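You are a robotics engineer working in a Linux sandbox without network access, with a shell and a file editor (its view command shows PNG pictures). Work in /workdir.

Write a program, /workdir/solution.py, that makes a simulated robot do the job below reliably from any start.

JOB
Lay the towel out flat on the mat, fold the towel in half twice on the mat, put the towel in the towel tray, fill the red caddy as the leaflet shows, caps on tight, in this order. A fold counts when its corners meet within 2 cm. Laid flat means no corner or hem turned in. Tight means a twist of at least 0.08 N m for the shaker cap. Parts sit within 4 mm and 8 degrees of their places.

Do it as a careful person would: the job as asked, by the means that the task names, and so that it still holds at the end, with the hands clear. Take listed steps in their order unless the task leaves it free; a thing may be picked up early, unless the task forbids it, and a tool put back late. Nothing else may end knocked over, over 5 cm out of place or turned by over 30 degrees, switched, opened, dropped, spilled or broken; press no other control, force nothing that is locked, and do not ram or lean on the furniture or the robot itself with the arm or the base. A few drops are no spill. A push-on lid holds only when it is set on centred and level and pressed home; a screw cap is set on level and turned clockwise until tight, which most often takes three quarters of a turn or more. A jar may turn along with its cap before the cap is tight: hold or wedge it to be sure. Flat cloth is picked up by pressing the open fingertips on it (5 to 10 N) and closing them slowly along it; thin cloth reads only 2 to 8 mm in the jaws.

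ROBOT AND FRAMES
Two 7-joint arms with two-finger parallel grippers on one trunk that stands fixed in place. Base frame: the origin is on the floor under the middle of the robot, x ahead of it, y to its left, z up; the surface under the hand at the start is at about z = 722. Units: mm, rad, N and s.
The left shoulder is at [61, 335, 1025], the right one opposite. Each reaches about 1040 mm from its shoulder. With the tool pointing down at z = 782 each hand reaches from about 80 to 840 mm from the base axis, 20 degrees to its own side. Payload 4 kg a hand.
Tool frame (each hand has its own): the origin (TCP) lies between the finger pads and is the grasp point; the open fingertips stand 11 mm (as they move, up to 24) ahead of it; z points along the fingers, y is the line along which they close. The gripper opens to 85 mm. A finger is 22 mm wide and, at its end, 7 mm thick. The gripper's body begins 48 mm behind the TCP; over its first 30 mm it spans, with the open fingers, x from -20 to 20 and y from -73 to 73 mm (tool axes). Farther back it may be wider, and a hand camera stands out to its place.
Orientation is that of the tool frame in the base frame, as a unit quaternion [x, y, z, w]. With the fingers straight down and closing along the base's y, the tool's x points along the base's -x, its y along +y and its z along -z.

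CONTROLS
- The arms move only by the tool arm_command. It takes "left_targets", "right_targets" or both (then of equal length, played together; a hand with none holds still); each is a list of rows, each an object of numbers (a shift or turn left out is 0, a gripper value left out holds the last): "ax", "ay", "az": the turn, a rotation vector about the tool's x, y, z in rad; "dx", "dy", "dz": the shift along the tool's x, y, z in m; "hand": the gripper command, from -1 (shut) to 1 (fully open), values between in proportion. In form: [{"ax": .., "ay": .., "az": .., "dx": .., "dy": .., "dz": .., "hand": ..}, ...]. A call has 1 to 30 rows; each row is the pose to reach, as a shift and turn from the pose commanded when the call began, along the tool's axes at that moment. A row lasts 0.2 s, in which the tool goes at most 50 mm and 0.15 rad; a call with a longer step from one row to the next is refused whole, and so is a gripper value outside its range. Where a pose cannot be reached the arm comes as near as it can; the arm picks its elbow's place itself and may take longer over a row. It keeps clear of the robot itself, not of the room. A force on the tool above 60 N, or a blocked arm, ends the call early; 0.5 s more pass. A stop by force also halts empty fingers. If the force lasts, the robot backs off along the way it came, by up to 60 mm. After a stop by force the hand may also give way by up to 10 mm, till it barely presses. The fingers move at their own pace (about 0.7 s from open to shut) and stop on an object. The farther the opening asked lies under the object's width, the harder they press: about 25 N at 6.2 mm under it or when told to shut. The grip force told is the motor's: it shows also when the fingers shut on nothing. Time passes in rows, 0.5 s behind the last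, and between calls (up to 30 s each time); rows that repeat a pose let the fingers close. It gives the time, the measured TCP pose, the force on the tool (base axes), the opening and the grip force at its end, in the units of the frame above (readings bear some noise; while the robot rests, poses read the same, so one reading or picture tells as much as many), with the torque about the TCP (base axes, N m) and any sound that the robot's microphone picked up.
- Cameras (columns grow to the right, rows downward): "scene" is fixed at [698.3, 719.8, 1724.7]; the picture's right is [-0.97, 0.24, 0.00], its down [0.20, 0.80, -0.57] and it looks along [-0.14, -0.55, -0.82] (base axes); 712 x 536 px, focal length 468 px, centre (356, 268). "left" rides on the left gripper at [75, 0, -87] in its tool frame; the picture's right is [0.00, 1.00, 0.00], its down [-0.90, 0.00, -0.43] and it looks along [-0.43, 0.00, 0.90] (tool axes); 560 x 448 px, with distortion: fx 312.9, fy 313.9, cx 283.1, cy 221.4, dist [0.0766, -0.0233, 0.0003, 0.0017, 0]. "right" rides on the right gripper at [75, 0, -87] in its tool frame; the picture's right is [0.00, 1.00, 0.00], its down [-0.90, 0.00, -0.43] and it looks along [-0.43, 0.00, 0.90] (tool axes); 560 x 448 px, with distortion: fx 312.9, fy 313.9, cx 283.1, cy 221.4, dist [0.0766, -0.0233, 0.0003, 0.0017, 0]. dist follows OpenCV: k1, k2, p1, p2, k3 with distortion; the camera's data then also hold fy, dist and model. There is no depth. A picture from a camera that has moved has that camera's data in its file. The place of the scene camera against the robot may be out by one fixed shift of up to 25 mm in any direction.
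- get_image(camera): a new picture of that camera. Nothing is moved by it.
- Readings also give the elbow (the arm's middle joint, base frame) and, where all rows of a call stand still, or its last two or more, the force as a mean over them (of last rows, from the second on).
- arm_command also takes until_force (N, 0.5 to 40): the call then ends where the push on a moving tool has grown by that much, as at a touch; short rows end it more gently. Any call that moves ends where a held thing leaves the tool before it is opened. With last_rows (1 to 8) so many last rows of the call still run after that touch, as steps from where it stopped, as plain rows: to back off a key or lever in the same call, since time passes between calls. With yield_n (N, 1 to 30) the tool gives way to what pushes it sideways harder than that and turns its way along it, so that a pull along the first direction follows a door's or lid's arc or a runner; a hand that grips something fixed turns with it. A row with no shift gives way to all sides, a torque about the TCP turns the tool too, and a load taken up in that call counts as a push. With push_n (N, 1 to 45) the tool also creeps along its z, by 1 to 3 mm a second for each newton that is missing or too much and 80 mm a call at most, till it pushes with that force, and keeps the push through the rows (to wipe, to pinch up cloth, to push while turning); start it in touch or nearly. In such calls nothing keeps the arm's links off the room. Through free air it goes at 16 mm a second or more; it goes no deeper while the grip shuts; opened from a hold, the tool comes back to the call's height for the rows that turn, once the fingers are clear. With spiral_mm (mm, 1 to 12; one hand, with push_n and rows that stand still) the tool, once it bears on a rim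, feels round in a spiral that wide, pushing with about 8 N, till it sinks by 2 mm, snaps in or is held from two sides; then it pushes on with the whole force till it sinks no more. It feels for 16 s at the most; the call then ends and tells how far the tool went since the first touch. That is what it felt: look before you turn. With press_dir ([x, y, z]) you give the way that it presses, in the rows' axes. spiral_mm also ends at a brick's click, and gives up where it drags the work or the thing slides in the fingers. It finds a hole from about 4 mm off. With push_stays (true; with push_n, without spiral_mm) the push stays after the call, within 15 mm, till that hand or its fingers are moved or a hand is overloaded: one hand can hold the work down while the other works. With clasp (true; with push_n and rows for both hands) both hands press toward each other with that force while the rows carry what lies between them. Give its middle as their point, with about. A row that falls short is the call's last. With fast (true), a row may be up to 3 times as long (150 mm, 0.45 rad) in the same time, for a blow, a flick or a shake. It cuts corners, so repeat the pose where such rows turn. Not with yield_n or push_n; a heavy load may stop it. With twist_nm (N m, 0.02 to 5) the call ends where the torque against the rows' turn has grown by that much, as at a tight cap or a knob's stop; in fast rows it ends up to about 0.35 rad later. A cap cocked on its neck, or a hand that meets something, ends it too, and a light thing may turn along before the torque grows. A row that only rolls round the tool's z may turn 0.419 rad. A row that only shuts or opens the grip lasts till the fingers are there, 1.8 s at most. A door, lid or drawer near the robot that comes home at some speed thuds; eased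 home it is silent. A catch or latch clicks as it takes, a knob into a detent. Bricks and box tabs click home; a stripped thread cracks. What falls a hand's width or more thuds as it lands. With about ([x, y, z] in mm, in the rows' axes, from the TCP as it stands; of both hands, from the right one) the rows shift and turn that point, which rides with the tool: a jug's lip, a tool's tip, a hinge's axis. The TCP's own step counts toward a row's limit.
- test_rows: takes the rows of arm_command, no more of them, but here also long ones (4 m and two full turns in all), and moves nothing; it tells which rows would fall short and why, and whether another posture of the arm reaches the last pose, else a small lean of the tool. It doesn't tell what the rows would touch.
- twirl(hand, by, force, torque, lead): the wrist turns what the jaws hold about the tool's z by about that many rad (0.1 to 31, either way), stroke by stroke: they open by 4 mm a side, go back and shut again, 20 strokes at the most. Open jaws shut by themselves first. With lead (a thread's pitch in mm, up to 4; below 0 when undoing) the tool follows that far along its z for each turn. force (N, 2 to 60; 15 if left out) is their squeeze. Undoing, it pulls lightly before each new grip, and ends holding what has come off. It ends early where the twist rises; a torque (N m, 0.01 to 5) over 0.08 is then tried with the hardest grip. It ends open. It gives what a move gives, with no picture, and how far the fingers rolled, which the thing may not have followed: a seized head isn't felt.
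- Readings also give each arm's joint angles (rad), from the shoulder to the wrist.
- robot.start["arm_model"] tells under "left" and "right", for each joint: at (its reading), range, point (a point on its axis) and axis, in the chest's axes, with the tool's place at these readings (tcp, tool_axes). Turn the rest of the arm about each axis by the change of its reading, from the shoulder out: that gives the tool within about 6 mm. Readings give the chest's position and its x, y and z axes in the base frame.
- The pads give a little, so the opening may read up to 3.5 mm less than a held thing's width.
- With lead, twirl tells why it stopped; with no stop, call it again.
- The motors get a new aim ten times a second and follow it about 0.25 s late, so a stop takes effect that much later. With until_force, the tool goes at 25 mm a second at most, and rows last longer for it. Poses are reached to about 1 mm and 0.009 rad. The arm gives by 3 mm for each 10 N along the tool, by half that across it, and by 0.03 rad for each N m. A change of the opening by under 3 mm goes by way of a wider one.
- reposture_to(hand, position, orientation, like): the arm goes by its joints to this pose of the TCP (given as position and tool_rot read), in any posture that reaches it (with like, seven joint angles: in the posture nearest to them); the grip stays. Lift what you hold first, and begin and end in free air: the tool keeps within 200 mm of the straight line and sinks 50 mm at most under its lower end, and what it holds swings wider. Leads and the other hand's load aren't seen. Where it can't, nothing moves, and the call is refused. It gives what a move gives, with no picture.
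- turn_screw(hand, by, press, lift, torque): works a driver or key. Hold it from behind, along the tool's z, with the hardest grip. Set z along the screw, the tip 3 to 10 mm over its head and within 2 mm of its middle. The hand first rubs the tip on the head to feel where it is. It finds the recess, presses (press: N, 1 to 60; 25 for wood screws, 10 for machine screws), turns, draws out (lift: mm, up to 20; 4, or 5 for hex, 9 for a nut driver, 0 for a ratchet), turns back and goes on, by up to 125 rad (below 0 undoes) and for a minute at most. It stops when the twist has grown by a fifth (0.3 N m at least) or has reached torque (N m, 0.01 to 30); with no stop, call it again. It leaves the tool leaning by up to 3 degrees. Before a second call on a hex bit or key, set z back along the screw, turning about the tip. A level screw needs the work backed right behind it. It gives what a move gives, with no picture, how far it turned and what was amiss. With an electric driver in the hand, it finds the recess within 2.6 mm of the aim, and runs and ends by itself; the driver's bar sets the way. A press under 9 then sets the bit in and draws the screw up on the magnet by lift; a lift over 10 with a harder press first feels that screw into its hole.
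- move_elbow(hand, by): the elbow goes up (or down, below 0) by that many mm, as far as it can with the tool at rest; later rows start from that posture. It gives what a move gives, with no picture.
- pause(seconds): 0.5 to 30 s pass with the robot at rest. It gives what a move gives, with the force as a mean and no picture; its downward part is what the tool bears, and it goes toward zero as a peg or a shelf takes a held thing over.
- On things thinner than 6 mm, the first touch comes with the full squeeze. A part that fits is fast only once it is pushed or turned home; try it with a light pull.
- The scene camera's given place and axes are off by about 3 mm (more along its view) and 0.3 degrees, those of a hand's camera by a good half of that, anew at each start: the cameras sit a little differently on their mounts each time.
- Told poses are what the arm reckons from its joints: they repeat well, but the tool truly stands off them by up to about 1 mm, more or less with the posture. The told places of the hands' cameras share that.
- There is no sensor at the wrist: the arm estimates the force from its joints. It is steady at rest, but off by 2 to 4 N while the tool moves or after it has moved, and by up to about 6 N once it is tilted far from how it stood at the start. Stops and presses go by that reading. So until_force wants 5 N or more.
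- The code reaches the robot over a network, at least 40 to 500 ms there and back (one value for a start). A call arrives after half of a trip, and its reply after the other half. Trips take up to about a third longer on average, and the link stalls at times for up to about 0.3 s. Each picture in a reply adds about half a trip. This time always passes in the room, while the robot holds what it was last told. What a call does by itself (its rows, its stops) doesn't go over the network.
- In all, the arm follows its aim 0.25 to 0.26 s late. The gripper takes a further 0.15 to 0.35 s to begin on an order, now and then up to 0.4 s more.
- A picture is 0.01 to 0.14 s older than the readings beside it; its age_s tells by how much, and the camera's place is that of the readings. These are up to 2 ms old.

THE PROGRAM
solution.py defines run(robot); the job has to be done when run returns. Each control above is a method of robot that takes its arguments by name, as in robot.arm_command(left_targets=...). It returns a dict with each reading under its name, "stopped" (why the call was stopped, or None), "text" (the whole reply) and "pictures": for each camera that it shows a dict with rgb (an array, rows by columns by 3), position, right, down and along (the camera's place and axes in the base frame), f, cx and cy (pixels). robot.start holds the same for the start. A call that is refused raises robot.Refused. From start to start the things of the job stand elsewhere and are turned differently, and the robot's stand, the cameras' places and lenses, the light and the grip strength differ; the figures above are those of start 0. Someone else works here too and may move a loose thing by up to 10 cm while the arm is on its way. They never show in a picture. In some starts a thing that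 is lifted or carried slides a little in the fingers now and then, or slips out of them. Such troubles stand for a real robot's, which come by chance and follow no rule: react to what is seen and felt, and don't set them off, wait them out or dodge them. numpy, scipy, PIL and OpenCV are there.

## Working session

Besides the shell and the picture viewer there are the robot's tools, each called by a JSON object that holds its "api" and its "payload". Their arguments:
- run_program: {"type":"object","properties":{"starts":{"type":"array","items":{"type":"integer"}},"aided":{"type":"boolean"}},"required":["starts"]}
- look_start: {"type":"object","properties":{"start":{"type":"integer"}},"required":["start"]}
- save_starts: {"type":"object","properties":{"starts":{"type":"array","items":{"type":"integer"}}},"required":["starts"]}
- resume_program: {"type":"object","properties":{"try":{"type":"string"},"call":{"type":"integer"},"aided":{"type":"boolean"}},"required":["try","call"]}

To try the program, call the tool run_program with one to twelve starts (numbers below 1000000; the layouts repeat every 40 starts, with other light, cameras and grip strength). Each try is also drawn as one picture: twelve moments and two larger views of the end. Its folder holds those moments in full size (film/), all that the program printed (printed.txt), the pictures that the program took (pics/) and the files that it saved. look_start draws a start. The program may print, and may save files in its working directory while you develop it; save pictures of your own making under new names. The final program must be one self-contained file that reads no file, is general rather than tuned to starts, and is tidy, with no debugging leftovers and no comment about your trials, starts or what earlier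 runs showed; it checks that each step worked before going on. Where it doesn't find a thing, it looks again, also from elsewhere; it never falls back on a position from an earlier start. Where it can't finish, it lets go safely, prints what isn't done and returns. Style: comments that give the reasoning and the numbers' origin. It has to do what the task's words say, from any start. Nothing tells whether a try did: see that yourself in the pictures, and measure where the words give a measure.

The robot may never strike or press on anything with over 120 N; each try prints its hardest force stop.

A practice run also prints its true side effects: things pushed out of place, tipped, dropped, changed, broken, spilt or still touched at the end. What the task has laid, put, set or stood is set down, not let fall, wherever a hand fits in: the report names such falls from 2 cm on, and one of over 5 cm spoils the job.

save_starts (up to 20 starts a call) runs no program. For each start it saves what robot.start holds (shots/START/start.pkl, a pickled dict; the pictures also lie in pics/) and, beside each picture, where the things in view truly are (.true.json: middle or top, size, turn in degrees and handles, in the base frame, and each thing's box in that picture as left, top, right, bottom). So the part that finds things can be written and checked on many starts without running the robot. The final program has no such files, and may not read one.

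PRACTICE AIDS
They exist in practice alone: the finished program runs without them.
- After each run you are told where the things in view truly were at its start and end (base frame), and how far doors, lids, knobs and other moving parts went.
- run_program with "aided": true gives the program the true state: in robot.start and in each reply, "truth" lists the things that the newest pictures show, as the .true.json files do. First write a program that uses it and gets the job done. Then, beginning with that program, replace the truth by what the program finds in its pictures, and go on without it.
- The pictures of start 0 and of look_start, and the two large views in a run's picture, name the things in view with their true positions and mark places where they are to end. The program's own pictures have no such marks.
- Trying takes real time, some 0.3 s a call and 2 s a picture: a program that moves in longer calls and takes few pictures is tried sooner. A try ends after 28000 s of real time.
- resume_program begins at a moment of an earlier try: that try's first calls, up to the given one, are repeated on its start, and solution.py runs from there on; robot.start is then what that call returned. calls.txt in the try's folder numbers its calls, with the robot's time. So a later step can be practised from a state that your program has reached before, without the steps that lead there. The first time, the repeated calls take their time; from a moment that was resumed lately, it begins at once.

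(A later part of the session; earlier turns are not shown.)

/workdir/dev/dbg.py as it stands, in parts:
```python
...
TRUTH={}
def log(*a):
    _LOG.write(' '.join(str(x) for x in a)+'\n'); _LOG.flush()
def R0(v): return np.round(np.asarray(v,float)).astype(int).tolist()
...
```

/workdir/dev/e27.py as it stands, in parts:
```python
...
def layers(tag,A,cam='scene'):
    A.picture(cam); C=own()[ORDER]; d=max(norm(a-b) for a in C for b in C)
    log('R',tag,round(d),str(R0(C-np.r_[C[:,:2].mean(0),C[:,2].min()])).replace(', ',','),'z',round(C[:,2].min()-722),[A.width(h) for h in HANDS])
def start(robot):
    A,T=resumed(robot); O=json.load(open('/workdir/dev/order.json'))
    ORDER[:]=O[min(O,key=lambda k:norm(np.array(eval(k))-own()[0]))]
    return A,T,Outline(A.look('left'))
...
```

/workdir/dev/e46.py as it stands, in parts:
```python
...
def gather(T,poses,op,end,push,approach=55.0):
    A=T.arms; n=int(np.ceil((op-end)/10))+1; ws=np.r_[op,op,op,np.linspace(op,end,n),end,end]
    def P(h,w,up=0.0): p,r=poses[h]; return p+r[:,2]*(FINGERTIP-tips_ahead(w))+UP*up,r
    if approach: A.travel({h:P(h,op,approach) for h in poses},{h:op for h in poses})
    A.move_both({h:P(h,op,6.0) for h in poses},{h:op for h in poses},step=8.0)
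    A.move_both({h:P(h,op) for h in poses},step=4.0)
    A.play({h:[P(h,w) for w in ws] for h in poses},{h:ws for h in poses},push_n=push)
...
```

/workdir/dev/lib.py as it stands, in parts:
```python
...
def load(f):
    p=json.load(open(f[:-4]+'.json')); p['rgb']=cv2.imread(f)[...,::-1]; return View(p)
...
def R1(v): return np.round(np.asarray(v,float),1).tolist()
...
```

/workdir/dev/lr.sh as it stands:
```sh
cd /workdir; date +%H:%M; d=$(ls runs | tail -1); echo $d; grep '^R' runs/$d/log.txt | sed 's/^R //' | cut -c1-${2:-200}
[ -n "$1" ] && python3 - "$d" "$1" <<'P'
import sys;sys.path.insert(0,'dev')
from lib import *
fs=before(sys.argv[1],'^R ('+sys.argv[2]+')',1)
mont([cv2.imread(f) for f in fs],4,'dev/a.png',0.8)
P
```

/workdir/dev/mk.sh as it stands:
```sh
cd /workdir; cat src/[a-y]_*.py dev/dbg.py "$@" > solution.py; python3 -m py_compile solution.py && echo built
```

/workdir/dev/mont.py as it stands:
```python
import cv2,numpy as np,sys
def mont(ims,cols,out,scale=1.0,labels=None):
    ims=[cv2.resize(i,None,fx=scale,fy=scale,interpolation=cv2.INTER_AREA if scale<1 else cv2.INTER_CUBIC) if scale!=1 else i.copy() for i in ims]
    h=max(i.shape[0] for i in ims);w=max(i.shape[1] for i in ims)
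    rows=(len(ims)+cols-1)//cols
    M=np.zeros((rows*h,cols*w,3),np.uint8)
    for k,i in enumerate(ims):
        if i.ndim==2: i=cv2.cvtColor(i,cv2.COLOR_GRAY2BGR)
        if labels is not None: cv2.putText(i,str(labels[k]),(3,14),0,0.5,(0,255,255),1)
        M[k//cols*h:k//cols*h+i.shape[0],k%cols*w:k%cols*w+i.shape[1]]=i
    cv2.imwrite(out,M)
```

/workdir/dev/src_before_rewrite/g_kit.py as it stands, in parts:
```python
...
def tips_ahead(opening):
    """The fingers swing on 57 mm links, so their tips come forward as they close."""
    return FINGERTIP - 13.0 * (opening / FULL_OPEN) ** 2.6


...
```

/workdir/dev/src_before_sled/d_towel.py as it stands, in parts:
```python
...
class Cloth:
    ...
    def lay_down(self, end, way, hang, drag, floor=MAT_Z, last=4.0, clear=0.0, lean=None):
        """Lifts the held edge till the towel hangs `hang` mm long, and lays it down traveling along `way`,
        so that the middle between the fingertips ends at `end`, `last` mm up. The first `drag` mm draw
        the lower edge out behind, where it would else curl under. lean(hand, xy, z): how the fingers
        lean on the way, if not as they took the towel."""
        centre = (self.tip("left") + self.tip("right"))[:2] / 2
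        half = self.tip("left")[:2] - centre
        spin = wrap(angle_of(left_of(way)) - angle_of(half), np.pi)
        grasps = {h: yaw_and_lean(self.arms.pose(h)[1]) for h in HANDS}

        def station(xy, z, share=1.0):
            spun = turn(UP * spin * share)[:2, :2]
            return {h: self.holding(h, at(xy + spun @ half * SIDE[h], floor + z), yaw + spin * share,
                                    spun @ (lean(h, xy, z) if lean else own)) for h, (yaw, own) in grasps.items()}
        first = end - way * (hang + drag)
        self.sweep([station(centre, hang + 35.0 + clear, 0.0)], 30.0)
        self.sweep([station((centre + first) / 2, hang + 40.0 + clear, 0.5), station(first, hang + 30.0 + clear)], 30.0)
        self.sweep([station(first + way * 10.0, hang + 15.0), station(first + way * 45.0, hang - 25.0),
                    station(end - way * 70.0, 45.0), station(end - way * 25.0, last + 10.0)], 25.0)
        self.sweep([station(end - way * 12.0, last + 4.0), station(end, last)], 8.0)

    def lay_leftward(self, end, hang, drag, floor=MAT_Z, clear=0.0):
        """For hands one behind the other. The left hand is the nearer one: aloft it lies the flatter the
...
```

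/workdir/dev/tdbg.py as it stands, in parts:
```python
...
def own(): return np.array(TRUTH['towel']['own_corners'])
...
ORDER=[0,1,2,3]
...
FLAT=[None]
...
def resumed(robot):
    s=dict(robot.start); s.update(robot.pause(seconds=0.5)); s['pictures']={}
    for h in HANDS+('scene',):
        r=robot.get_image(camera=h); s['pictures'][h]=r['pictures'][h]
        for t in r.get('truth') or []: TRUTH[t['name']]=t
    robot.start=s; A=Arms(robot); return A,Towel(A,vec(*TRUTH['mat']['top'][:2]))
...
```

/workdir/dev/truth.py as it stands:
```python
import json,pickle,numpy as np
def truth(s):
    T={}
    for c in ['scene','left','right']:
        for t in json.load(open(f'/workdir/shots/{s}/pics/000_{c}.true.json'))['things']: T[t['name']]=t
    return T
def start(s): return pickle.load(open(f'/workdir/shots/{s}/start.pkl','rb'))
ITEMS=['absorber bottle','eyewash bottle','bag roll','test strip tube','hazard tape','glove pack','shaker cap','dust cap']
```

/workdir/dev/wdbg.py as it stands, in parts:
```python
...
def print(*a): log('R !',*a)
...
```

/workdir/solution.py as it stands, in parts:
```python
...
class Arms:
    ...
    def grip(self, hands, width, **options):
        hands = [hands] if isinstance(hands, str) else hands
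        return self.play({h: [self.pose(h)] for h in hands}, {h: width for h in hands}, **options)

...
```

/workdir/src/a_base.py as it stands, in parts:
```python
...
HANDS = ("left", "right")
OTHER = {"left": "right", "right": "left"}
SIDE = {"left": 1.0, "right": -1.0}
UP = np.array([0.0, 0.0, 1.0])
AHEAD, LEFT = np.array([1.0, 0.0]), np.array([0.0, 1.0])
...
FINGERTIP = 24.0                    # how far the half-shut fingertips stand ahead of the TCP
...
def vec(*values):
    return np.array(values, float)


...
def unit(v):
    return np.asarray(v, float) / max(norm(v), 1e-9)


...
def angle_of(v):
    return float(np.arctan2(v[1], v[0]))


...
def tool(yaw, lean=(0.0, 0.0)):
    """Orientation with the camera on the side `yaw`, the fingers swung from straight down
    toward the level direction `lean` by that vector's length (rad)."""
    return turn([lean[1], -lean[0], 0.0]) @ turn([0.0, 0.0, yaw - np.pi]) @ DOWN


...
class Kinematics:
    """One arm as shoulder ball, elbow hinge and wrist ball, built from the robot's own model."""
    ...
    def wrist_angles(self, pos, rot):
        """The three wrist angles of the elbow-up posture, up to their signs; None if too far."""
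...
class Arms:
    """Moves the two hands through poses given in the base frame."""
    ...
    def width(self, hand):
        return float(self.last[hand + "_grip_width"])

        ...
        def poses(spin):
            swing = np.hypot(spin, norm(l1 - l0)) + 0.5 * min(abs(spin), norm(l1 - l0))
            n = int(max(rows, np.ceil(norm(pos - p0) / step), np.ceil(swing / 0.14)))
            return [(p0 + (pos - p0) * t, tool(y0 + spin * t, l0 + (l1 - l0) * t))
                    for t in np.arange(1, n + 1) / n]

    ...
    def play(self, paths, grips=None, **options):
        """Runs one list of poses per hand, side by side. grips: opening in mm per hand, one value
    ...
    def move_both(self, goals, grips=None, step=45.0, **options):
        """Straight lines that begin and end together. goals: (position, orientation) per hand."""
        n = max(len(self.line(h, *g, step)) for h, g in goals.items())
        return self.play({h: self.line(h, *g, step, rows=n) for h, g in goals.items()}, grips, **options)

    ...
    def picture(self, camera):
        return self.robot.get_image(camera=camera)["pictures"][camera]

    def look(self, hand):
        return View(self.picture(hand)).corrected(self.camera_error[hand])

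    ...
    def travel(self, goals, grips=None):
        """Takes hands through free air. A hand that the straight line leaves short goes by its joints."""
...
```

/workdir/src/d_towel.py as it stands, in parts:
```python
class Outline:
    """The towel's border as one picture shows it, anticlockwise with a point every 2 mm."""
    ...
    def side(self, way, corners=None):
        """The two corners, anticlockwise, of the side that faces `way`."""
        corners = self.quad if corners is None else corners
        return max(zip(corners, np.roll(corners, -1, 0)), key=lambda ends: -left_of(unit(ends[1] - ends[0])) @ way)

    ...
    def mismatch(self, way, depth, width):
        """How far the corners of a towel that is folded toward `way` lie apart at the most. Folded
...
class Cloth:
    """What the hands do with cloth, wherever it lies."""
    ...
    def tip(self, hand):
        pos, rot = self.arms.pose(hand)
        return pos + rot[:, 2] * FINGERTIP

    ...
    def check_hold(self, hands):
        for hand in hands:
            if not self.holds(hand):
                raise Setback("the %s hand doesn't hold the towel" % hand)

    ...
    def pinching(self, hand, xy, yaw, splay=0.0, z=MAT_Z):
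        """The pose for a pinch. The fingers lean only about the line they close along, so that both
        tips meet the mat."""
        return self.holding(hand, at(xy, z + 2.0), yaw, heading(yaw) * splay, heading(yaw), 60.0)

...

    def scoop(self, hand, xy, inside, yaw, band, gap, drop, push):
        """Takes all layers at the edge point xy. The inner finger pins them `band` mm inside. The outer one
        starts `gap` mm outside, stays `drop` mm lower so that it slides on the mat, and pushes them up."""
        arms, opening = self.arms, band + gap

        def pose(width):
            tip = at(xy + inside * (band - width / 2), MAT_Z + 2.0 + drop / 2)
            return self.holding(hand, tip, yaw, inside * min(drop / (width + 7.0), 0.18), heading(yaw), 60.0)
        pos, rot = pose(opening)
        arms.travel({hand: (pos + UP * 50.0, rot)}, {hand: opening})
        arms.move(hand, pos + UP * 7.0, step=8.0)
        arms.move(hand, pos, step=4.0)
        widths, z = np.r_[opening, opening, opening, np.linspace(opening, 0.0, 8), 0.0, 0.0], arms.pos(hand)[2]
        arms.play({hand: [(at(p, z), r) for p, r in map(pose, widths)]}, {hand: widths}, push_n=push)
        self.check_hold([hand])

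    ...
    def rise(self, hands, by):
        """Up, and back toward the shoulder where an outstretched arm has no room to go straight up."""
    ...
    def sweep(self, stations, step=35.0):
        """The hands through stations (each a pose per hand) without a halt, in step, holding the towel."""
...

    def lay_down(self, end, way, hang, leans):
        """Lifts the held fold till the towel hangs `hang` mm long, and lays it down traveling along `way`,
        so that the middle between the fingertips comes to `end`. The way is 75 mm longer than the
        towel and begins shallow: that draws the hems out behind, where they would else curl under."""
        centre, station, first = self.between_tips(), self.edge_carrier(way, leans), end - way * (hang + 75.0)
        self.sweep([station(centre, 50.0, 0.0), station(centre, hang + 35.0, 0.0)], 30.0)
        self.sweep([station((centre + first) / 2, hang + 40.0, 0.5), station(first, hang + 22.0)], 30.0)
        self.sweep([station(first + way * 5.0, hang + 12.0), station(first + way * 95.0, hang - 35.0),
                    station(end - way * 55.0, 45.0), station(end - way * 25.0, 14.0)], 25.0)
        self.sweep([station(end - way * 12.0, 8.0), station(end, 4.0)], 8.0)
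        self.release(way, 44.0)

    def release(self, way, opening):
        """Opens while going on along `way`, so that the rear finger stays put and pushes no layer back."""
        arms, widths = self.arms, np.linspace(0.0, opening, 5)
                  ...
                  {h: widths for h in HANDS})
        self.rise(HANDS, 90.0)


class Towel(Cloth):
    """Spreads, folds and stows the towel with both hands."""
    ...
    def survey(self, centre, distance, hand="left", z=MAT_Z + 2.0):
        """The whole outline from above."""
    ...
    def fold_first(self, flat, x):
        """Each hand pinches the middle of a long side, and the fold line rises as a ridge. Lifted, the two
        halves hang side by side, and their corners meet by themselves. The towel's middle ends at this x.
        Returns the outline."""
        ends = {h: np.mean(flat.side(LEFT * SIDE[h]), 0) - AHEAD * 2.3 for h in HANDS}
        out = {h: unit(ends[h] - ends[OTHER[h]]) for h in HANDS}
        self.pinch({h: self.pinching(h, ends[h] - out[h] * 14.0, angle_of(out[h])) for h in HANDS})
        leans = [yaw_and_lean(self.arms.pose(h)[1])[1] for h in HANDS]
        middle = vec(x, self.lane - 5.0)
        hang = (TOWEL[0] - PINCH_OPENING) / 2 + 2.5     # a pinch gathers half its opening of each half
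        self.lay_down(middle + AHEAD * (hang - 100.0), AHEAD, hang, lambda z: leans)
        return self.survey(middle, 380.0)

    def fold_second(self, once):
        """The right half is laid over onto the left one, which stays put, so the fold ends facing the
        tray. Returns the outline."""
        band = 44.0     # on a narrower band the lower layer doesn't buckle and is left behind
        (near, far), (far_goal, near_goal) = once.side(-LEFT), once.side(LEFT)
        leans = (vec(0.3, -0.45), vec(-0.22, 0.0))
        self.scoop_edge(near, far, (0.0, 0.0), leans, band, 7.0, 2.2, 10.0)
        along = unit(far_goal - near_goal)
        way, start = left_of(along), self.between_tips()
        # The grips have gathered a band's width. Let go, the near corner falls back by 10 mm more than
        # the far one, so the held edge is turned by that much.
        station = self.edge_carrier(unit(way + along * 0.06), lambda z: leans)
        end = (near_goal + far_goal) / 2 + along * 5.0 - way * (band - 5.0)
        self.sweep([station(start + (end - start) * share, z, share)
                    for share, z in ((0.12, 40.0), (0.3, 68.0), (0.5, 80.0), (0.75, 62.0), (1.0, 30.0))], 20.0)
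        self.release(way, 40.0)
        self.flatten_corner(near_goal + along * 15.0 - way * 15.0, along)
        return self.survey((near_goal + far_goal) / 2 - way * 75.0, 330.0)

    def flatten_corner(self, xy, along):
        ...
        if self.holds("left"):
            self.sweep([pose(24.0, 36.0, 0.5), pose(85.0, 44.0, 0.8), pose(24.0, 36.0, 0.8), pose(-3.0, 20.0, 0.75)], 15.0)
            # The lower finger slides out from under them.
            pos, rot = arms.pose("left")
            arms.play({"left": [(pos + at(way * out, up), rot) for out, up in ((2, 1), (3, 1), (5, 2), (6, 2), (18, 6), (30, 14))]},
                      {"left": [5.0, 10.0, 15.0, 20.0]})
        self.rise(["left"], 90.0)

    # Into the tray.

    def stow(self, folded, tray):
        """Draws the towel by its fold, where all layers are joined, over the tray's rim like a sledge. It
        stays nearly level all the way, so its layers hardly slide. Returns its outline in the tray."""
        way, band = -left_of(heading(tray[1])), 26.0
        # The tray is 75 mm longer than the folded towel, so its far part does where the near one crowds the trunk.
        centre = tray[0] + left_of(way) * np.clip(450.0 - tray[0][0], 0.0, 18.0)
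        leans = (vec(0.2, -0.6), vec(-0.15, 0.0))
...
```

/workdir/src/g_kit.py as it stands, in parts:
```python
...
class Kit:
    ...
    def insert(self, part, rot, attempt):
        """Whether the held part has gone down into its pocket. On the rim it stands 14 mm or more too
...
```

{"api": "resume_program", "payload": {"try": "073_start11", "call": 109, "aided": true}}

```text
start 11: the program ran to its end; ended at 328 s after 28 calls; force stops 0; side effects: none; picture: runs/110_start11/film.png
truly, at the start (base frame, mm): towel middle [863.0, 188.0, 739.0], its own corners [[804.0, 228.0, 723.0], [902.0, 251.0, 723.0], [947.0, 176.0, 742.0], [773.0, 44.0, 723.0]], 32% lying open; mat top [650.0, 5.0, 722.0], turned -90.0 degrees; tray top [560.0, -390.0, 724.0], turned -90.0 degrees; spill kit caddy middle [519.0, 466.0, 736.0], turned 103.0 degrees; absorber bottle middle [742.0, 518.0, 757.0], turned -65.0 degrees; eyewash bottle middle [848.0, 284.0, 757.0], turned -98.0 degrees; bag roll middle [770.0, 390.0, 755.0], turned -46.0 degrees; test strip tube middle [666.0, 463.0, 750.0], turned 137.0 degrees; hazard tape middle [600.0, 139.0, 731.0], turned -51.0 degrees; glove pack middle [704.0, 329.0, 750.0], turned -14.0 degrees; shaker cap middle [668.0, 522.0, 727.0], turned -147.0 degrees; dust cap middle [436.0, 205.0, 732.0], turned -81.0 degrees
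truly, at the end (base frame, mm): towel middle [551.0, -14.0, 727.0], its own corners [[457.0, -75.0, 723.0], [457.0, -85.0, 726.0], [455.0, -85.0, 724.0], [462.0, -84.0, 723.0]], 25% lying open; mat top [650.0, 5.0, 722.0], turned -90.0 degrees; tray top [560.0, -390.0, 724.0], turned -90.0 degrees; spill kit caddy middle [519.0, 466.0, 736.0], turned 103.0 degrees; absorber bottle middle [742.0, 518.0, 757.0], turned -65.0 degrees; eyewash bottle middle [848.0, 284.0, 757.0], turned -98.0 degrees; bag roll middle [770.0, 390.0, 755.0], turned -46.0 degrees; test strip tube middle [666.0, 463.0, 750.0], turned 137.0 degrees; hazard tape middle [600.0, 139.0, 731.0], turned -51.0 degrees; glove pack middle [704.0, 329.0, 750.0], turned -14.0 degrees; shaker cap middle [668.0, 522.0, 727.0], turned -147.0 degrees; dust cap middle [436.0, 205.0, 732.0], turned -81.0 degrees; towel tray middle [560.0, -390.0, 735.0], turned -90.0 degrees; lockout padlock middle [490.0, -743.0, 755.0], turned -8.0 degrees
```

```bash
cd /workdir; bash dev/lr.sh 'pinch|hang|down|seen'
```

```text
08:23
110_start11
variant 1 80 68 -4
pinch [[-18,-101,-2],[-16,-103,-3],[-17,106,-3],[-20,102,0]] top 38 [6.3, 4.1]
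hang [[-25,-19,-98],[-25,-18,-105],[-19,-12,-107],[-23,-5,-105]] top 34 [5.9, 4.1]
down [[-26,-106,-5],[-27,-106,-7],[-21,-106,-9],[-26,-97,-9]] top 35 [5.5, 4.1]
seen 330 [203, 202, 153, 142] 10 [[-1,-3],[-3,-3],[4,-2],[-1,7]] dz 3 top 24
mis 8 [148, 200]
```

View /workdir/dev/a.png

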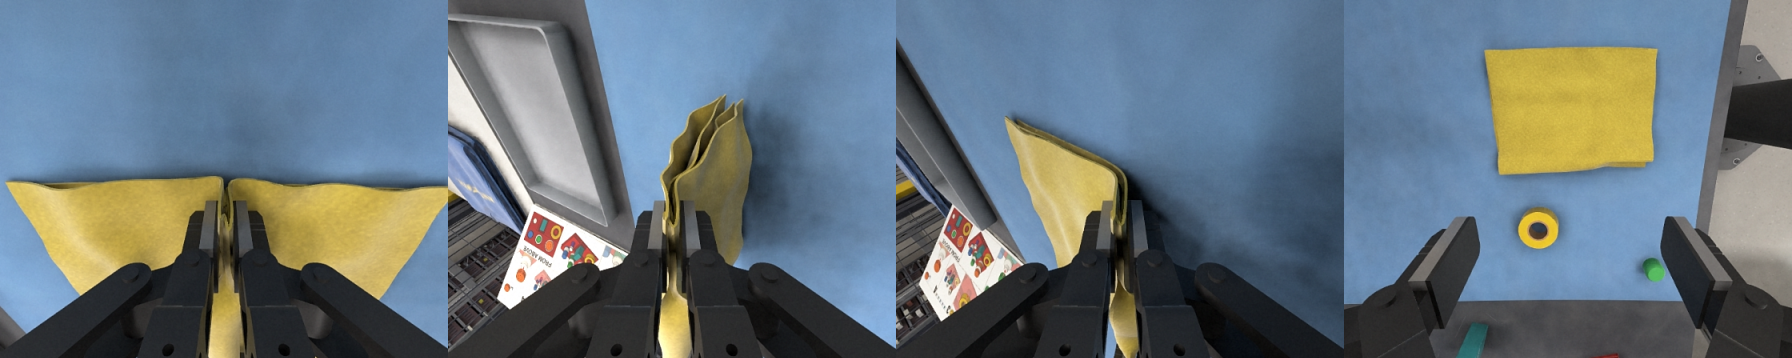

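```bash
cd /workdir; grep -n -A32 '    def clear' src/g_kit.py | cut -c1-190; grep -v '^R\|pic' runs/081_start11/log.txt | tail -3 | cut -c1-330; python3 - <<'E'
import sys;sys.path.insert(0,'dev')
from lib import *
import pickle
s=pickle.load(open(sorted(glob.glob('shots/*/start.pkl'))[0],'rb'))
K={h:Kinematics(s,h) for h in HANDS}
print(K['left'].limits[4:],K['left'].upper,K['left'].fore,K['left'].hand_length)
for cx,cy in ((520,5),(560,5),(520,105)):
  lane=cy-92.5
  for yaw in (0,np.pi):
    out=[]
    for y,z,l in ((lane-5,0,0),(lane+140,130,0.0),(lane+140,130,0.4),(lane-60,8,0.7),(lane-105,60,0.7)):
        rot=tool(yaw,vec(0.25,l)); pos=vec(cx-78,y,722+z)-rot[:,2]*24
        a=K['left'].wrist_angles(pos,rot); out.append(None if a is None else R1(a))
    print(cx,cy,'near yaw',round(yaw),out)
  out=[]
  for y,z,l in ((lane-5,0,0),(lane+140,130,0.0),(lane+140,130,0.4),(lane-60,8,0.7),(lane-105,60,0.7)):
        rot=tool(0,vec(-0.15,l)); pos=vec(cx+78,y,722+z)-rot[:,2]*24
        a=K['right'].wrist_angles(pos,rot); out.append(None if a is None else R1(a))
  print('   far',out)
E
```

```text
489:    def clear(self, towel, corner_x):
490-        """Sets aside what is in the way, but for parts so near the towel that the fingers would take it
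491-        along. Returns whether all parts are known to be out of the way."""
492-        self.towel = towel.points
493-        for part in self.in_the_way(corner_x):
494-            if part in self.loose and cv2.pointPolygonTest(self.towel.astype(np.float32), tuple(self.loose[part][0][:2].tolist()),
495-                                                           True) < -part.radius - 4.0:
496-                self.persist(part, lambda part: self.set_aside(part, self.mat[1] + 230.0))
497-        return len(self.loose) == len(PARTS) and not self.in_the_way(corner_x)
  [307|27] n7 l [468,-91,894]>[470,-90,889] w5.2 F[6,-2,1] r [655,-87,894]>[652,-86,885] w4.1 F[-5,-1,-1]  
  [309|41] n4 l [468,0,880]>[469,-24,883] w5.2 F[7,-4,1] r [654,-1,880]>[652,-26,882] w4.1 F[-7,-1,0]  ['right hand out of reach, : row 3 (row 3: joint 4 at its end (1 is at the shoulder); short by 5.0 mm and 0.0 rad)']
[[-3.05433  3.05433]
 [-2.04204  2.04204]
 [-3.05433  3.05433]] 420.76684755336885 314.3446834288756 309.5000161550884
520 5 near yaw 0 [[0.4, 0.6, -1.3], [0.3, 0.6, -1.0], [0.5, 1.1, -1.2], None, None]
520 5 near yaw 3 [[0.4, 0.6, 1.9], [0.3, 0.6, 2.2], [0.5, 1.1, 1.9], None, None]
   far [[0.1, 1.1, 0.4], [0.1, 1.7, 0.6], [0.5, 1.2, 0.3], [0.8, 1.1, -0.6], [0.7, 1.2, -0.5]]
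560 5 near yaw 0 [[0.3, 0.6, -1.2], [0.3, 0.6, -0.9], [0.5, 1.1, -1.1], None, None]
560 5 near yaw 3 [[0.3, 0.6, 2.0], [0.3, 0.6, 2.2], [0.5, 1.1, 2.0], None, None]
   far [[0.1, 1.3, 0.3], None, [0.4, 1.3, 0.3], [0.8, 1.2, -0.5], [0.7, 1.3, -0.4]]
520 105 near yaw 0 [[0.5, 0.4, -1.3], [0.3, 0.5, -0.8], [0.6, 0.9, -1.2], [0.5, 1.6, -1.3], [0.5, 1.8, -1.1]]
520 105 near yaw 3 [[0.5, 0.4, 1.8], [0.3, 0.5, 2.4], [0.6, 0.9, 1.9], [0.5, 1.6, 1.9], [0.5, 1.8, 2.0]]
   far [[0.1, 1.3, 0.5], None, [0.4, 1.3, 0.5], [0.9, 1.0, -0.5], [0.8, 1.1, -0.4]]
```

```bash
cd /workdir; grep -n -A14 '    def in_the_way' src/g_kit.py | cut -c1-190; cp -r src dev/src_before_ridge; python3 - <<'E'
import re
p='src/d_towel.py'; s=open(p).read()
a=s.index("    def fold_second(self, once):"); b=s.index("    # Into the tray.")
s=s[:a]+'''    def fold_second(self, once):
        """The same crosswise, with one hand behind the other. The fold ends facing the tray.
        Returns the outline."""
        ends = {h: np.mean(once.side(-AHEAD * SIDE[h]), 0) + LEFT * SHIFT for h in HANDS}
        out = {h: unit(ends[h] - ends[OTHER[h]]) for h in HANDS}
        # The hands splay to keep clear of each other.
        self.gather({h: self.pinching(h, ends[h] - out[h] * 22.0, angle_of(out[h]), -0.18) for h in HANDS})
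        way, end = -LEFT, vec(once.middle[0], self.lane - 30.0)

        def leans(z):   # back at the end, so that the ridge falls forward
            return vec(0.25, 0.2 if z > 50.0 else 0.55), vec(-0.14, 0.35 if z > 50.0 else 0.6)
        station = self.lay_down(end, way, 100.0, leans, 8.0)
        # The lower fingers slide out from under the ridge.
        path = [station(end + way * on, z) for on, z in ((2, 10), (5, 13), (8, 16), (20, 19), (34, 23), (48, 28), (60, 45))]
        self.arms.play({h: [poses[h] for poses in path] for h in HANDS}, {h: (9.0, 18.0, 27.0) for h in HANDS})
        self.rise(HANDS, 80.0)
        return self.survey(end - way * 25.0, 330.0)

'''+s[b:]
s=s.replace('''    def lay_down(self, end, way, hang, leans):''','''    def lay_down(self, end, way, hang, leans, last):''')
s=s.replace('''        self.sweep([station(end - way * 12.0, 8.0), station(end, 4.0)], 8.0)
        self.release(way, 44.0)
''','''        self.sweep([station(end - way * 12.0, last + 4.0), station(end, last)], 8.0)
        return station
''')
s=s.replace("station(end - way * 55.0, 45.0), station(end - way * 25.0, 14.0)], 25.0)","station(end - way * 55.0, 45.0), station(end - way * 25.0, last + 10.0)], 25.0)")
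s=s.replace('''hang, lambda z: leans)
        return self.survey(middle, 380.0)''','''hang, lambda z: leans, 4.0)
        self.release(AHEAD, 44.0)
        return self.survey(middle, 380.0)''')
s=s.replace('''    def scoop(self, hand''','''    def gather(self, poses):
        """A pinch for two layers. The top of their ridge is too stiff to be squeezed flat: it would hold
        the jaws 11 mm apart, and the inner layer would drop out. So the fingers gather twice, or thrice
        if they still stand that wide, till that top is above their 37 mm long pads."""
        arms = self.arms

        def pose(hand, width, up=0.0):
            pos, rot = poses[hand]
            return pos + rot[:, 2] * (FINGERTIP - tips_ahead(width)) + UP * up, rot
        arms.travel({h: pose(h, 84.0, 55.0) for h in HANDS}, {h: 84.0 for h in HANDS})
        for opening, closed in ((84.0, G1), (G2, 0.0), (50.0, 0.0)):
            arms.play({h: [pose(h, opening if arms.width(h) > 80.0 else 0.0, 9.0), pose(h, opening, 9.0)] for h in HANDS},
                      {h: (arms.width(h), opening) for h in HANDS}) if opening < 84.0 else arms.move_both({h: pose(h, opening, 6.0) for h in HANDS}, step=8.0)
            arms.move_both({h: pose(h, opening) for h in HANDS}, step=4.0)
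            widths = np.r_[opening, opening, np.linspace(opening, closed, 8), closed, closed]
            arms.play({h: [pose(h, w) for w in widths] for h in HANDS}, {h: widths for h in HANDS}, push_n=9.0)
            if max(arms.width(h) for h in HANDS) < 6.5:
                break
        self.check_hold(HANDS)

    def scoop(self, hand''')
open(p,'w').write(s)
E
cat > dev/e47.py <<'E'
def snap(A,w,cam='left'):
    A.picture(cam); C=own()[ORDER]; t=(Cloth(A).tip('left')); log('R',w,str(R0(C-t)).replace(', ',','),'top',round(TRUTH['towel']['top_z']-t[2]),[A.width(h) for h in HANDS])
def begin(robot):
    A,T=resumed(robot); t=robot.start['time']
    run='073_start11' if abs(T.mat[0]-650)<9 else '108_start55' if t<300 else '108_start43'
    ORDER[:]=[d for d in json.load(open('/workdir/runs/%s/outl.json'%run)) if d['distance']==380][-1]['order']; FLAT[0]=own()
    return A,T,Outline(A.look('left'))
_sw=Towel.sweep; _K=[0]
def _sweep(self,*a,**k):
    _K[0]+=1
    if _K[0]==1: snap(self.arms,'pinch')
    _sw(self,*a,**k)
    if _K[0] in (1,4): snap(self.arms,{1:'hang',4:'down'}[_K[0]])
Towel.sweep=_sweep
def body(robot):
    global G1,G2,SHIFT
    A,T,o=begin(robot); G1,G2,SHIFT=V; log('R variant',V)
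    o=T.fold_second(o); o.mismatch(-LEFT,148.0,200.0)
    o=T.stow(o,(T.mat+(-90,-395),0.0)); o.mismatch(-LEFT,148.0,200.0)
E
echo "V=(16.0,78.0,3.0)" > /tmp/v.py; bash dev/mk.sh dev/tdbg.py dev/e47.py /tmp/v.py
```

```text
480:    def in_the_way(self, corner_x):
481-        """The parts that the towel or the hands could knock over: along the lane, beside the towel, and
482-        where the left hand leans over while it flattens the corner at `corner_x`."""
483-        def near(part, centre):
484-            reach = 190.0 if abs(centre[0] - corner_x) < 80.0 + part.radius and part.height > 30.0 else 120.0
485-            return (centre[1] - part.radius < self.mat[1] + reach
486-                    or np.linalg.norm(self.towel - centre[:2], axis=1).min() < part.radius + 18.0)
487-        return [part for part, (centre, _) in self.loose.items() if near(part, centre)]
488-
489-    def clear(self, towel, corner_x):
490-        """Sets aside what is in the way, but for parts so near the towel that the fingers would take it
491-        along. Returns whether all parts are known to be out of the way."""
492-        self.towel = towel.points
493-        for part in self.in_the_way(corner_x):
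494-            if part in self.loose and cv2.pointPolygonTest(self.towel.astype(np.float32), tuple(self.loose[part][0][:2].tolist()),
built
```

{"api": "resume_program", "payload": {"try": "073_start11", "call": 109, "aided": true}}

```text
start 11: the program crashed; ended at 259 s after 0 calls; force stops 0; side effects: none; picture: runs/111_start11/film.png
truly, at the start (base frame, mm): towel middle [863.0, 188.0, 739.0], its own corners [[804.0, 228.0, 723.0], [902.0, 251.0, 723.0], [947.0, 176.0, 742.0], [773.0, 44.0, 723.0]], 32% lying open; mat top [650.0, 5.0, 722.0], turned -90.0 degrees; tray top [560.0, -390.0, 724.0], turned -90.0 degrees; spill kit caddy middle [519.0, 466.0, 736.0], turned 103.0 degrees; absorber bottle middle [742.0, 518.0, 757.0], turned -65.0 degrees; eyewash bottle middle [848.0, 284.0, 757.0], turned -98.0 degrees; bag roll middle [770.0, 390.0, 755.0], turned -46.0 degrees; test strip tube middle [666.0, 463.0, 750.0], turned 137.0 degrees; hazard tape middle [600.0, 139.0, 731.0], turned -51.0 degrees; glove pack middle [704.0, 329.0, 750.0], turned -14.0 degrees; shaker cap middle [668.0, 522.0, 727.0], turned -147.0 degrees; dust cap middle [436.0, 205.0, 732.0], turned -81.0 degrees
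truly, at the end (base frame, mm): towel middle [553.0, -87.0, 725.0], its own corners [[455.0, 59.0, 725.0], [459.0, -235.0, 723.0], [463.0, -236.0, 723.0], [460.0, 61.0, 723.0]], 50% lying open; mat top [650.0, 5.0, 722.0], turned -90.0 degrees; tray top [560.0, -390.0, 724.0], turned -90.0 degrees; spill kit caddy middle [519.0, 466.0, 736.0], turned 103.0 degrees; absorber bottle middle [742.0, 518.0, 757.0], turned -65.0 degrees; eyewash bottle middle [848.0, 284.0, 757.0], turned -98.0 degrees; bag roll middle [770.0, 390.0, 755.0], turned -46.0 degrees; test strip tube middle [666.0, 463.0, 750.0], turned 137.0 degrees; hazard tape middle [600.0, 139.0, 731.0], turned -51.0 degrees; glove pack middle [704.0, 329.0, 750.0], turned -14.0 degrees; shaker cap middle [668.0, 522.0, 727.0], turned -147.0 degrees; dust cap middle [436.0, 205.0, 732.0], turned -81.0 degrees; towel tray middle [560.0, -390.0, 735.0], turned -90.0 degrees; lockout padlock middle [490.0, -743.0, 755.0], turned -8.0 degrees
Traceback (most recent call last):
  File "solution.py", line 1938, in <module>
    trace(Towel,'lift_heap','find_diagonal','change_to_edge','draw_flat','take_edge','scoop','flatten_corner','shed','put_down','lay_down')
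    ~~~~~^^^^^^^^^^^^^^^^^^^^^^^^^^^^^^^^^^^^^^^^^^^^^^^^^^^^^^^^^^^^^^^^^^^^^^^^^^^^^^^^^^^^^^^^^^^^^^^^^^^^^^^^^^^^^^^^^^^^^^^^^^^^^^^^^^
  File "solution.py", line 1936, in trace
    setattr(cls,n,mk(getattr(cls,n),n))
                     ~~~~~~~^^^^^^^
AttributeError: type object 'Towel' has no attribute 'flatten_corner'
```

```bash
cd /workdir; bash dev/lr.sh 'pinch|down|seen'; d=$(ls runs | tail -1); grep -v '^R\|pic\|^[<>]' runs/$d/log.txt | cut -c1-210 | head -20
```

```text
08:24
111_start11Traceback (most recent call last):
  File "<stdin>", line 4, in <module>
  File "/workdir/dev/mont.py", line 4, in mont
    h=max(i.shape[0] for i in ims);w=max(i.shape[1] for i in ims)
ValueError: max() iterable argument is empty
```

View /workdir/dev/a.png

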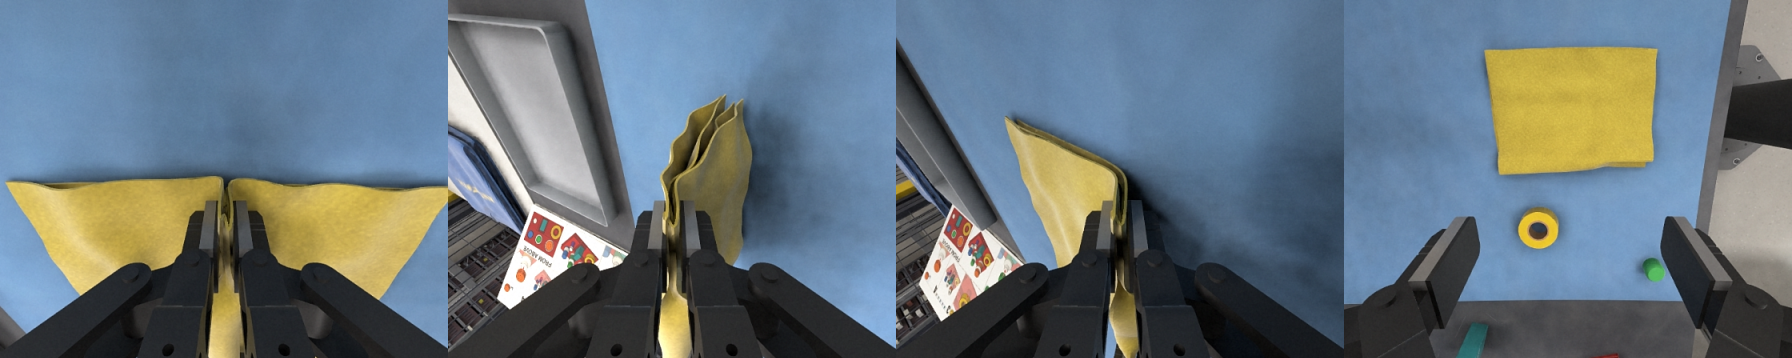

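```bash
cd /workdir; sed -i "s/'flatten_corner'/'gather'/" dev/tdbg.py dev/wdbg.py; python3 - <<'E'
p='src/d_towel.py'; s=open(p).read()
a=s.index("        arms.travel({h: pose(h, 84.0, 55.0)"); b=s.index("    def scoop(self, hand")
s=s[:a]+'''        arms.travel({h: pose(h, 84.0, 55.0) for h in HANDS}, {h: 84.0 for h in HANDS})
        for opening, closed in ((84.0, G1), (G2, 0.0), (50.0, 0.0)):
            arms.move_both({h: pose(h, opening, 7.0) for h in HANDS}, {h: opening for h in HANDS}, step=8.0)
            arms.move_both({h: pose(h, opening) for h in HANDS}, step=4.0)
            widths = np.r_[opening, opening, np.linspace(opening, closed, 8), closed, closed]
            arms.play({h: [pose(h, w) for w in widths] for h in HANDS}, {h: widths for h in HANDS}, push_n=9.0)
            if max(arms.width(h) for h in HANDS) < 6.5:
                break
            # Off the cloth before they open, or they would spread the ridge again.
            arms.move_both({h: pose(h, closed, 10.0) for h in HANDS}, step=10.0)
            arms.grip(HANDS, G2 if closed else 50.0)
        self.check_hold(HANDS)

'''+s[b:]
open(p,'w').write(s)
E
bash dev/mk.sh dev/tdbg.py dev/e47.py /tmp/v.py; python3 -c "
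import runpy,os;os.chdir('/tmp');runpy.run_path('/workdir/solution.py')"
```

```text
built
```

{"api": "resume_program", "payload": {"try": "073_start11", "call": 109, "aided": true}}

```text
start 11: the program ran to its end; ended at 317 s after 21 calls; force stops 0; side effects: sk cloth is still touched; picture: runs/112_start11/film.png
truly, at the start (base frame, mm): towel middle [863.0, 188.0, 739.0], its own corners [[804.0, 228.0, 723.0], [902.0, 251.0, 723.0], [947.0, 176.0, 742.0], [773.0, 44.0, 723.0]], 32% lying open; mat top [650.0, 5.0, 722.0], turned -90.0 degrees; tray top [560.0, -390.0, 724.0], turned -90.0 degrees; spill kit caddy middle [519.0, 466.0, 736.0], turned 103.0 degrees; absorber bottle middle [742.0, 518.0, 757.0], turned -65.0 degrees; eyewash bottle middle [848.0, 284.0, 757.0], turned -98.0 degrees; bag roll middle [770.0, 390.0, 755.0], turned -46.0 degrees; test strip tube middle [666.0, 463.0, 750.0], turned 137.0 degrees; hazard tape middle [600.0, 139.0, 731.0], turned -51.0 degrees; glove pack middle [704.0, 329.0, 750.0], turned -14.0 degrees; shaker cap middle [668.0, 522.0, 727.0], turned -147.0 degrees; dust cap middle [436.0, 205.0, 732.0], turned -81.0 degrees
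truly, at the end (base frame, mm): towel middle [551.0, -88.0, 732.0], its own corners [[459.0, -7.0, 725.0], [461.0, -164.0, 724.0], [463.0, -170.0, 723.0], [461.0, -8.0, 723.0]], 26% lying open; mat top [650.0, 5.0, 722.0], turned -90.0 degrees; tray top [560.0, -390.0, 724.0], turned -90.0 degrees; spill kit caddy middle [519.0, 466.0, 736.0], turned 103.0 degrees; absorber bottle middle [742.0, 518.0, 757.0], turned -65.0 degrees; eyewash bottle middle [848.0, 284.0, 757.0], turned -98.0 degrees; bag roll middle [770.0, 390.0, 755.0], turned -46.0 degrees; test strip tube middle [666.0, 463.0, 750.0], turned 137.0 degrees; hazard tape middle [600.0, 139.0, 731.0], turned -51.0 degrees; glove pack middle [704.0, 329.0, 750.0], turned -14.0 degrees; shaker cap middle [668.0, 522.0, 727.0], turned -147.0 degrees; dust cap middle [436.0, 205.0, 732.0], turned -81.0 degrees; towel tray middle [560.0, -390.0, 735.0], turned -90.0 degrees; leaflet middle [902.0, -416.0, 804.0], turned -89.0 degrees
```

```bash
cd /workdir; bash dev/lr.sh 'pinch|down|seen'; d=$(ls runs | tail -1); grep -v '^R\|pic\|^[<>]' runs/$d/log.txt | cut -c1-210 | head -20
```

```text
08:27
112_start11
variant (16.0, 78.0, 3.0)
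EXC ,**k); log('<',n,_short(r)); return r|  File "solution.py", line 683, in gather|    self.check_hold(HANDS)|    ~~~~~~~~~~~~~~~^^^^^^^|  File "solution.py", line 632, in check_hold|    raise Setbac
  [268|6] n13 l [477,-87,792]>[478,-87,792] w85.1 F[1,-2,0] r [637,-85,792]>[639,-85,794] w85.1 F[-1,0,0]  
  [271|10] n7 l [477,-87,744]>[477,-87,744] w85.1 F[1,-4,0] r [637,-85,744]>[637,-84,744] w83.2 F[0,0,0]  
  [274|13] n2 l [477,-87,737]>[477,-87,738] w83.6 F[1,-3,1] r [637,-85,737]>[637,-85,737] w83.2 F[0,0,0]  
  [278|23] n12 l [475,-87,749]>[478,-88,750] w16.3 F[1,0,10] r [639,-85,749]>[640,-86,749] w15.2 F[0,-3,9] {'push_n': 9.0} 
  [280|27] n2 l [475,-87,759]>[472,-86,754] w15.5 F[1,-1,0] r [639,-85,759]>[637,-84,752] w14.4 F[0,0,-1]  
  [282|30] n1 l [472,-86,754]>[473,-86,753] w78.8 F[1,-1,-1] r [637,-84,752]>[637,-84,753] w78.8 F[0,-1,0]  
  [283|31] n2 l [477,-87,746]>[476,-87,746] w78.8 F[0,-2,1] r [638,-85,746]>[638,-85,746] w78.8 F[0,0,0]  
  [284|32] n2 l [477,-87,739]>[477,-87,740] w78.8 F[0,-1,2] r [638,-85,739]>[638,-85,739] w78.8 F[0,0,0]  
  [298|62] n12 l [475,-87,750]>[478,-87,751] w8.9 F[0,-2,9] r [639,-85,750]>[640,-84,749] w6.3 F[0,1,9] {'push_n': 9.0} 
  [299|66] n2 l [475,-87,760]>[474,-87,753] w8.1 F[4,-2,0] r [639,-85,760]>[637,-86,751] w6.3 F[-2,0,0]  
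  [301|70] n1 l [474,-87,753]>[473,-87,753] w50.3 F[2,-1,-1] r [637,-86,751]>[638,-86,753] w50.3 F[0,-1,0]  
  [302|72] n1 l [476,-87,753]>[476,-88,753] w50.3 F[2,-2,0] r [639,-85,753]>[639,-84,753] w50.3 F[0,0,0]  
  [304|74] n2 l [476,-87,746]>[476,-87,748] w50.3 F[1,-3,0] r [639,-85,746]>[638,-85,747] w50.3 F[-1,-1,0]  
  [313|100] n12 l [475,-87,750]>[477,-90,750] w13.7 F[2,-5,10] r [639,-85,750]>[641,-85,749] w6.7 F[-1,-3,9] {'push_n': 9.0} 
  [314|104] n2 l [475,-87,760]>[474,-84,752] w13.7 F[0,-4,-1] r [639,-85,760]>[637,-85,753] w6.7 F[-1,0,0]  
  [317|109] n1 l [474,-84,752]>[474,-85,752] w50.3 F[0,-4,-2] r [637,-85,753]>[637,-85,753] w50.3 F[0,0,0]  Traceback (most recent call last):
  File "<stdin>", line 4, in <module>
  File "/workdir/dev/mont.py", line 4, in mont
    h=max(i.shape[0] for i in ims);w=max(i.shape[1] for i in ims)
ValueError: max() iterable argument is empty
```

View /workdir/dev/a.png

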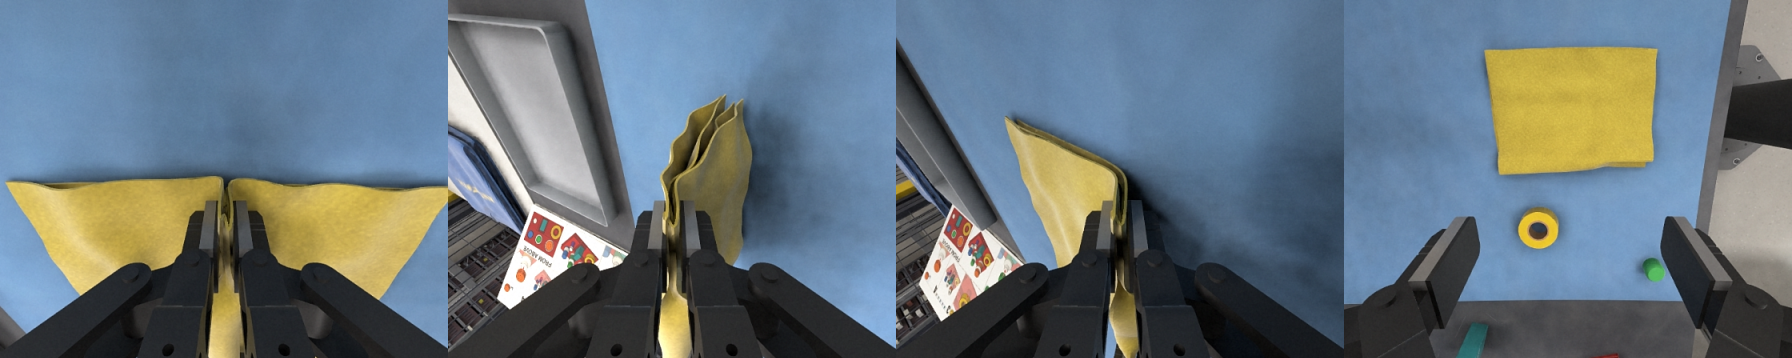

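```bash
cd /workdir; cat > dev/e48.py <<'E'
_pl0=Arms.play
def _pl1(self,paths,grips=None,**o):
    if o.get('push_n')==9.0 and max(self.width(h) for h in HANDS)<80: snap(self,'open')
    r=_pl0(self,paths,grips,**o)
    if o.get('push_n')==9.0: snap(self,'shut')
    return r
Arms.play=_pl1
E
sed -i 's/for opening, closed in ((84.0, G1), (G2, 0.0), (50.0, 0.0)):/for opening, closed in ((84.0, G1), (G2, 0.0)):/; s/if max(arms.width(h) for h in HANDS) < 6.5:/if not closed:/' src/d_towel.py;  bash dev/mk.sh dev/tdbg.py dev/e47.py dev/e48.py /tmp/v.py; rm dev/a.png
```

```text
built
```

{"api": "resume_program", "payload": {"try": "073_start11", "call": 109, "aided": true}}

```text
start 11: the program ran to its end; ended at 364 s after 43 calls; force stops 0; side effects: none; picture: runs/113_start11/film.png
truly, at the start (base frame, mm): towel middle [863.0, 188.0, 739.0], its own corners [[804.0, 228.0, 723.0], [902.0, 251.0, 723.0], [947.0, 176.0, 742.0], [773.0, 44.0, 723.0]], 32% lying open; mat top [650.0, 5.0, 722.0], turned -90.0 degrees; tray top [560.0, -390.0, 724.0], turned -90.0 degrees; spill kit caddy middle [519.0, 466.0, 736.0], turned 103.0 degrees; absorber bottle middle [742.0, 518.0, 757.0], turned -65.0 degrees; eyewash bottle middle [848.0, 284.0, 757.0], turned -98.0 degrees; bag roll middle [770.0, 390.0, 755.0], turned -46.0 degrees; test strip tube middle [666.0, 463.0, 750.0], turned 137.0 degrees; hazard tape middle [600.0, 139.0, 731.0], turned -51.0 degrees; glove pack middle [704.0, 329.0, 750.0], turned -14.0 degrees; shaker cap middle [668.0, 522.0, 727.0], turned -147.0 degrees; dust cap middle [436.0, 205.0, 732.0], turned -81.0 degrees
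truly, at the end (base frame, mm): towel middle [558.0, -392.0, 728.0], its own corners [[462.0, -336.0, 731.0], [459.0, -321.0, 727.0], [464.0, -308.0, 730.0], [463.0, -336.0, 729.0]], 27% lying open; mat top [650.0, 5.0, 722.0], turned -90.0 degrees; tray top [560.0, -390.0, 724.0], turned -90.0 degrees; spill kit caddy middle [519.0, 466.0, 736.0], turned 103.0 degrees; absorber bottle middle [742.0, 518.0, 757.0], turned -65.0 degrees; eyewash bottle middle [848.0, 284.0, 757.0], turned -98.0 degrees; bag roll middle [770.0, 390.0, 755.0], turned -46.0 degrees; test strip tube middle [666.0, 463.0, 750.0], turned 137.0 degrees; hazard tape middle [600.0, 139.0, 731.0], turned -51.0 degrees; glove pack middle [704.0, 329.0, 750.0], turned -14.0 degrees; shaker cap middle [668.0, 522.0, 727.0], turned -147.0 degrees; dust cap middle [436.0, 205.0, 732.0], turned -81.0 degrees; towel tray middle [560.0, -390.0, 735.0], turned -90.0 degrees; leaflet middle [902.0, -416.0, 804.0], turned -89.0 degrees
```

```bash
cd /workdir; bash dev/lr.sh 'open|shut|hang|down|seen'; d=$(ls runs | tail -1); grep -v '^R\|pic\|^[<>]' runs/$d/log.txt | cut -c1-210 | sed -n 10,18p
```

```text
08:31
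113_start11
variant (16.0, 78.0, 3.0)
shut [[-23,-113,-2],[-21,-114,-3],[-20,114,-3],[-24,112,-1]] top 28 [16.3, 15.2]
open [[-20,-121,7],[-17,-122,6],[-21,115,6],[-25,113,8]] top 40 [78.8, 78.8]
shut [[-17,-90,-3],[-14,-96,-4],[-21,74,-4],[-24,73,-2]] top 51 [4.8, 7.0]
pinch [[-17,-90,-3],[-14,-96,-4],[-21,74,-4],[-24,73,-2]] top 51 [4.8, 7.0]
hang [[-7,-5,-88],[-11,-6,-108],[-18,1,-77],[-23,12,-73]] top 50 [4.8, 6.7]
down [[-31,57,-9],[-18,102,-10],[-21,77,-8],[-24,76,-5]] top 45 [4.8, 6.7]
seen 330 [199, 205, 147, 161] 47 [[-8,-22],[6,23],[2,0],[0,0]] dz 4 top 21
mis 21 [148, 200]
w left 8.1
w right 5.2
seen 330 [202, 196, 149, 164] 28 [[-3,4],[2,17],[1,-11],[0,-11]] dz 4 top 21
mis 28 [148, 200]
  [302|81] n8 l [477,-92,883]>[475,-91,877] w4.8 F[2,-3,0] r [639,-91,881]>[637,-93,872] w6.7 F[-1,-1,-1]  
  [306|89] n6 l [476,53,869]>[475,52,870] w4.8 F[2,-4,0] r [638,49,868]>[638,50,868] w6.7 F[-1,-1,-1]  
  [309|99] n11 l [476,-105,762]>[476,-105,762] w4.8 F[2,-2,2] r [638,-106,761]>[639,-105,763] w6.7 F[1,1,1]  
  [310|103] n4 l [476,-130,752]>[476,-130,753] w4.8 F[1,-3,2] r [638,-131,751]>[637,-132,750] w6.7 F[0,0,1]  
  [314|112] n7 l [474,-187,791]>[474,-188,791] w27.4 F[1,-3,2] r [638,-191,788]>[639,-191,788] w26.6 F[0,-2,0]  
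  [315|112] n2 l [465,-176,871]>[464,-176,871] w27.4 F[0,-5,0] r [639,-191,868]>[638,-191,869] w26.6 F[0,0,0]  
  [319|115] n15 l [557,-33,955]>[557,-34,955] w84.7 F[1,-2,0] r [430,-468,1080]>[430,-467,1080] w85.1 F[0,-1,0]  
  [324|117] n13 l [464,-173,802]>[465,-173,802] w40.3 F[0,-3,0]  
  [326|119] n6 l [464,-173,759]>[465,-173,758] w40.3 F[0,-3,0]  
```

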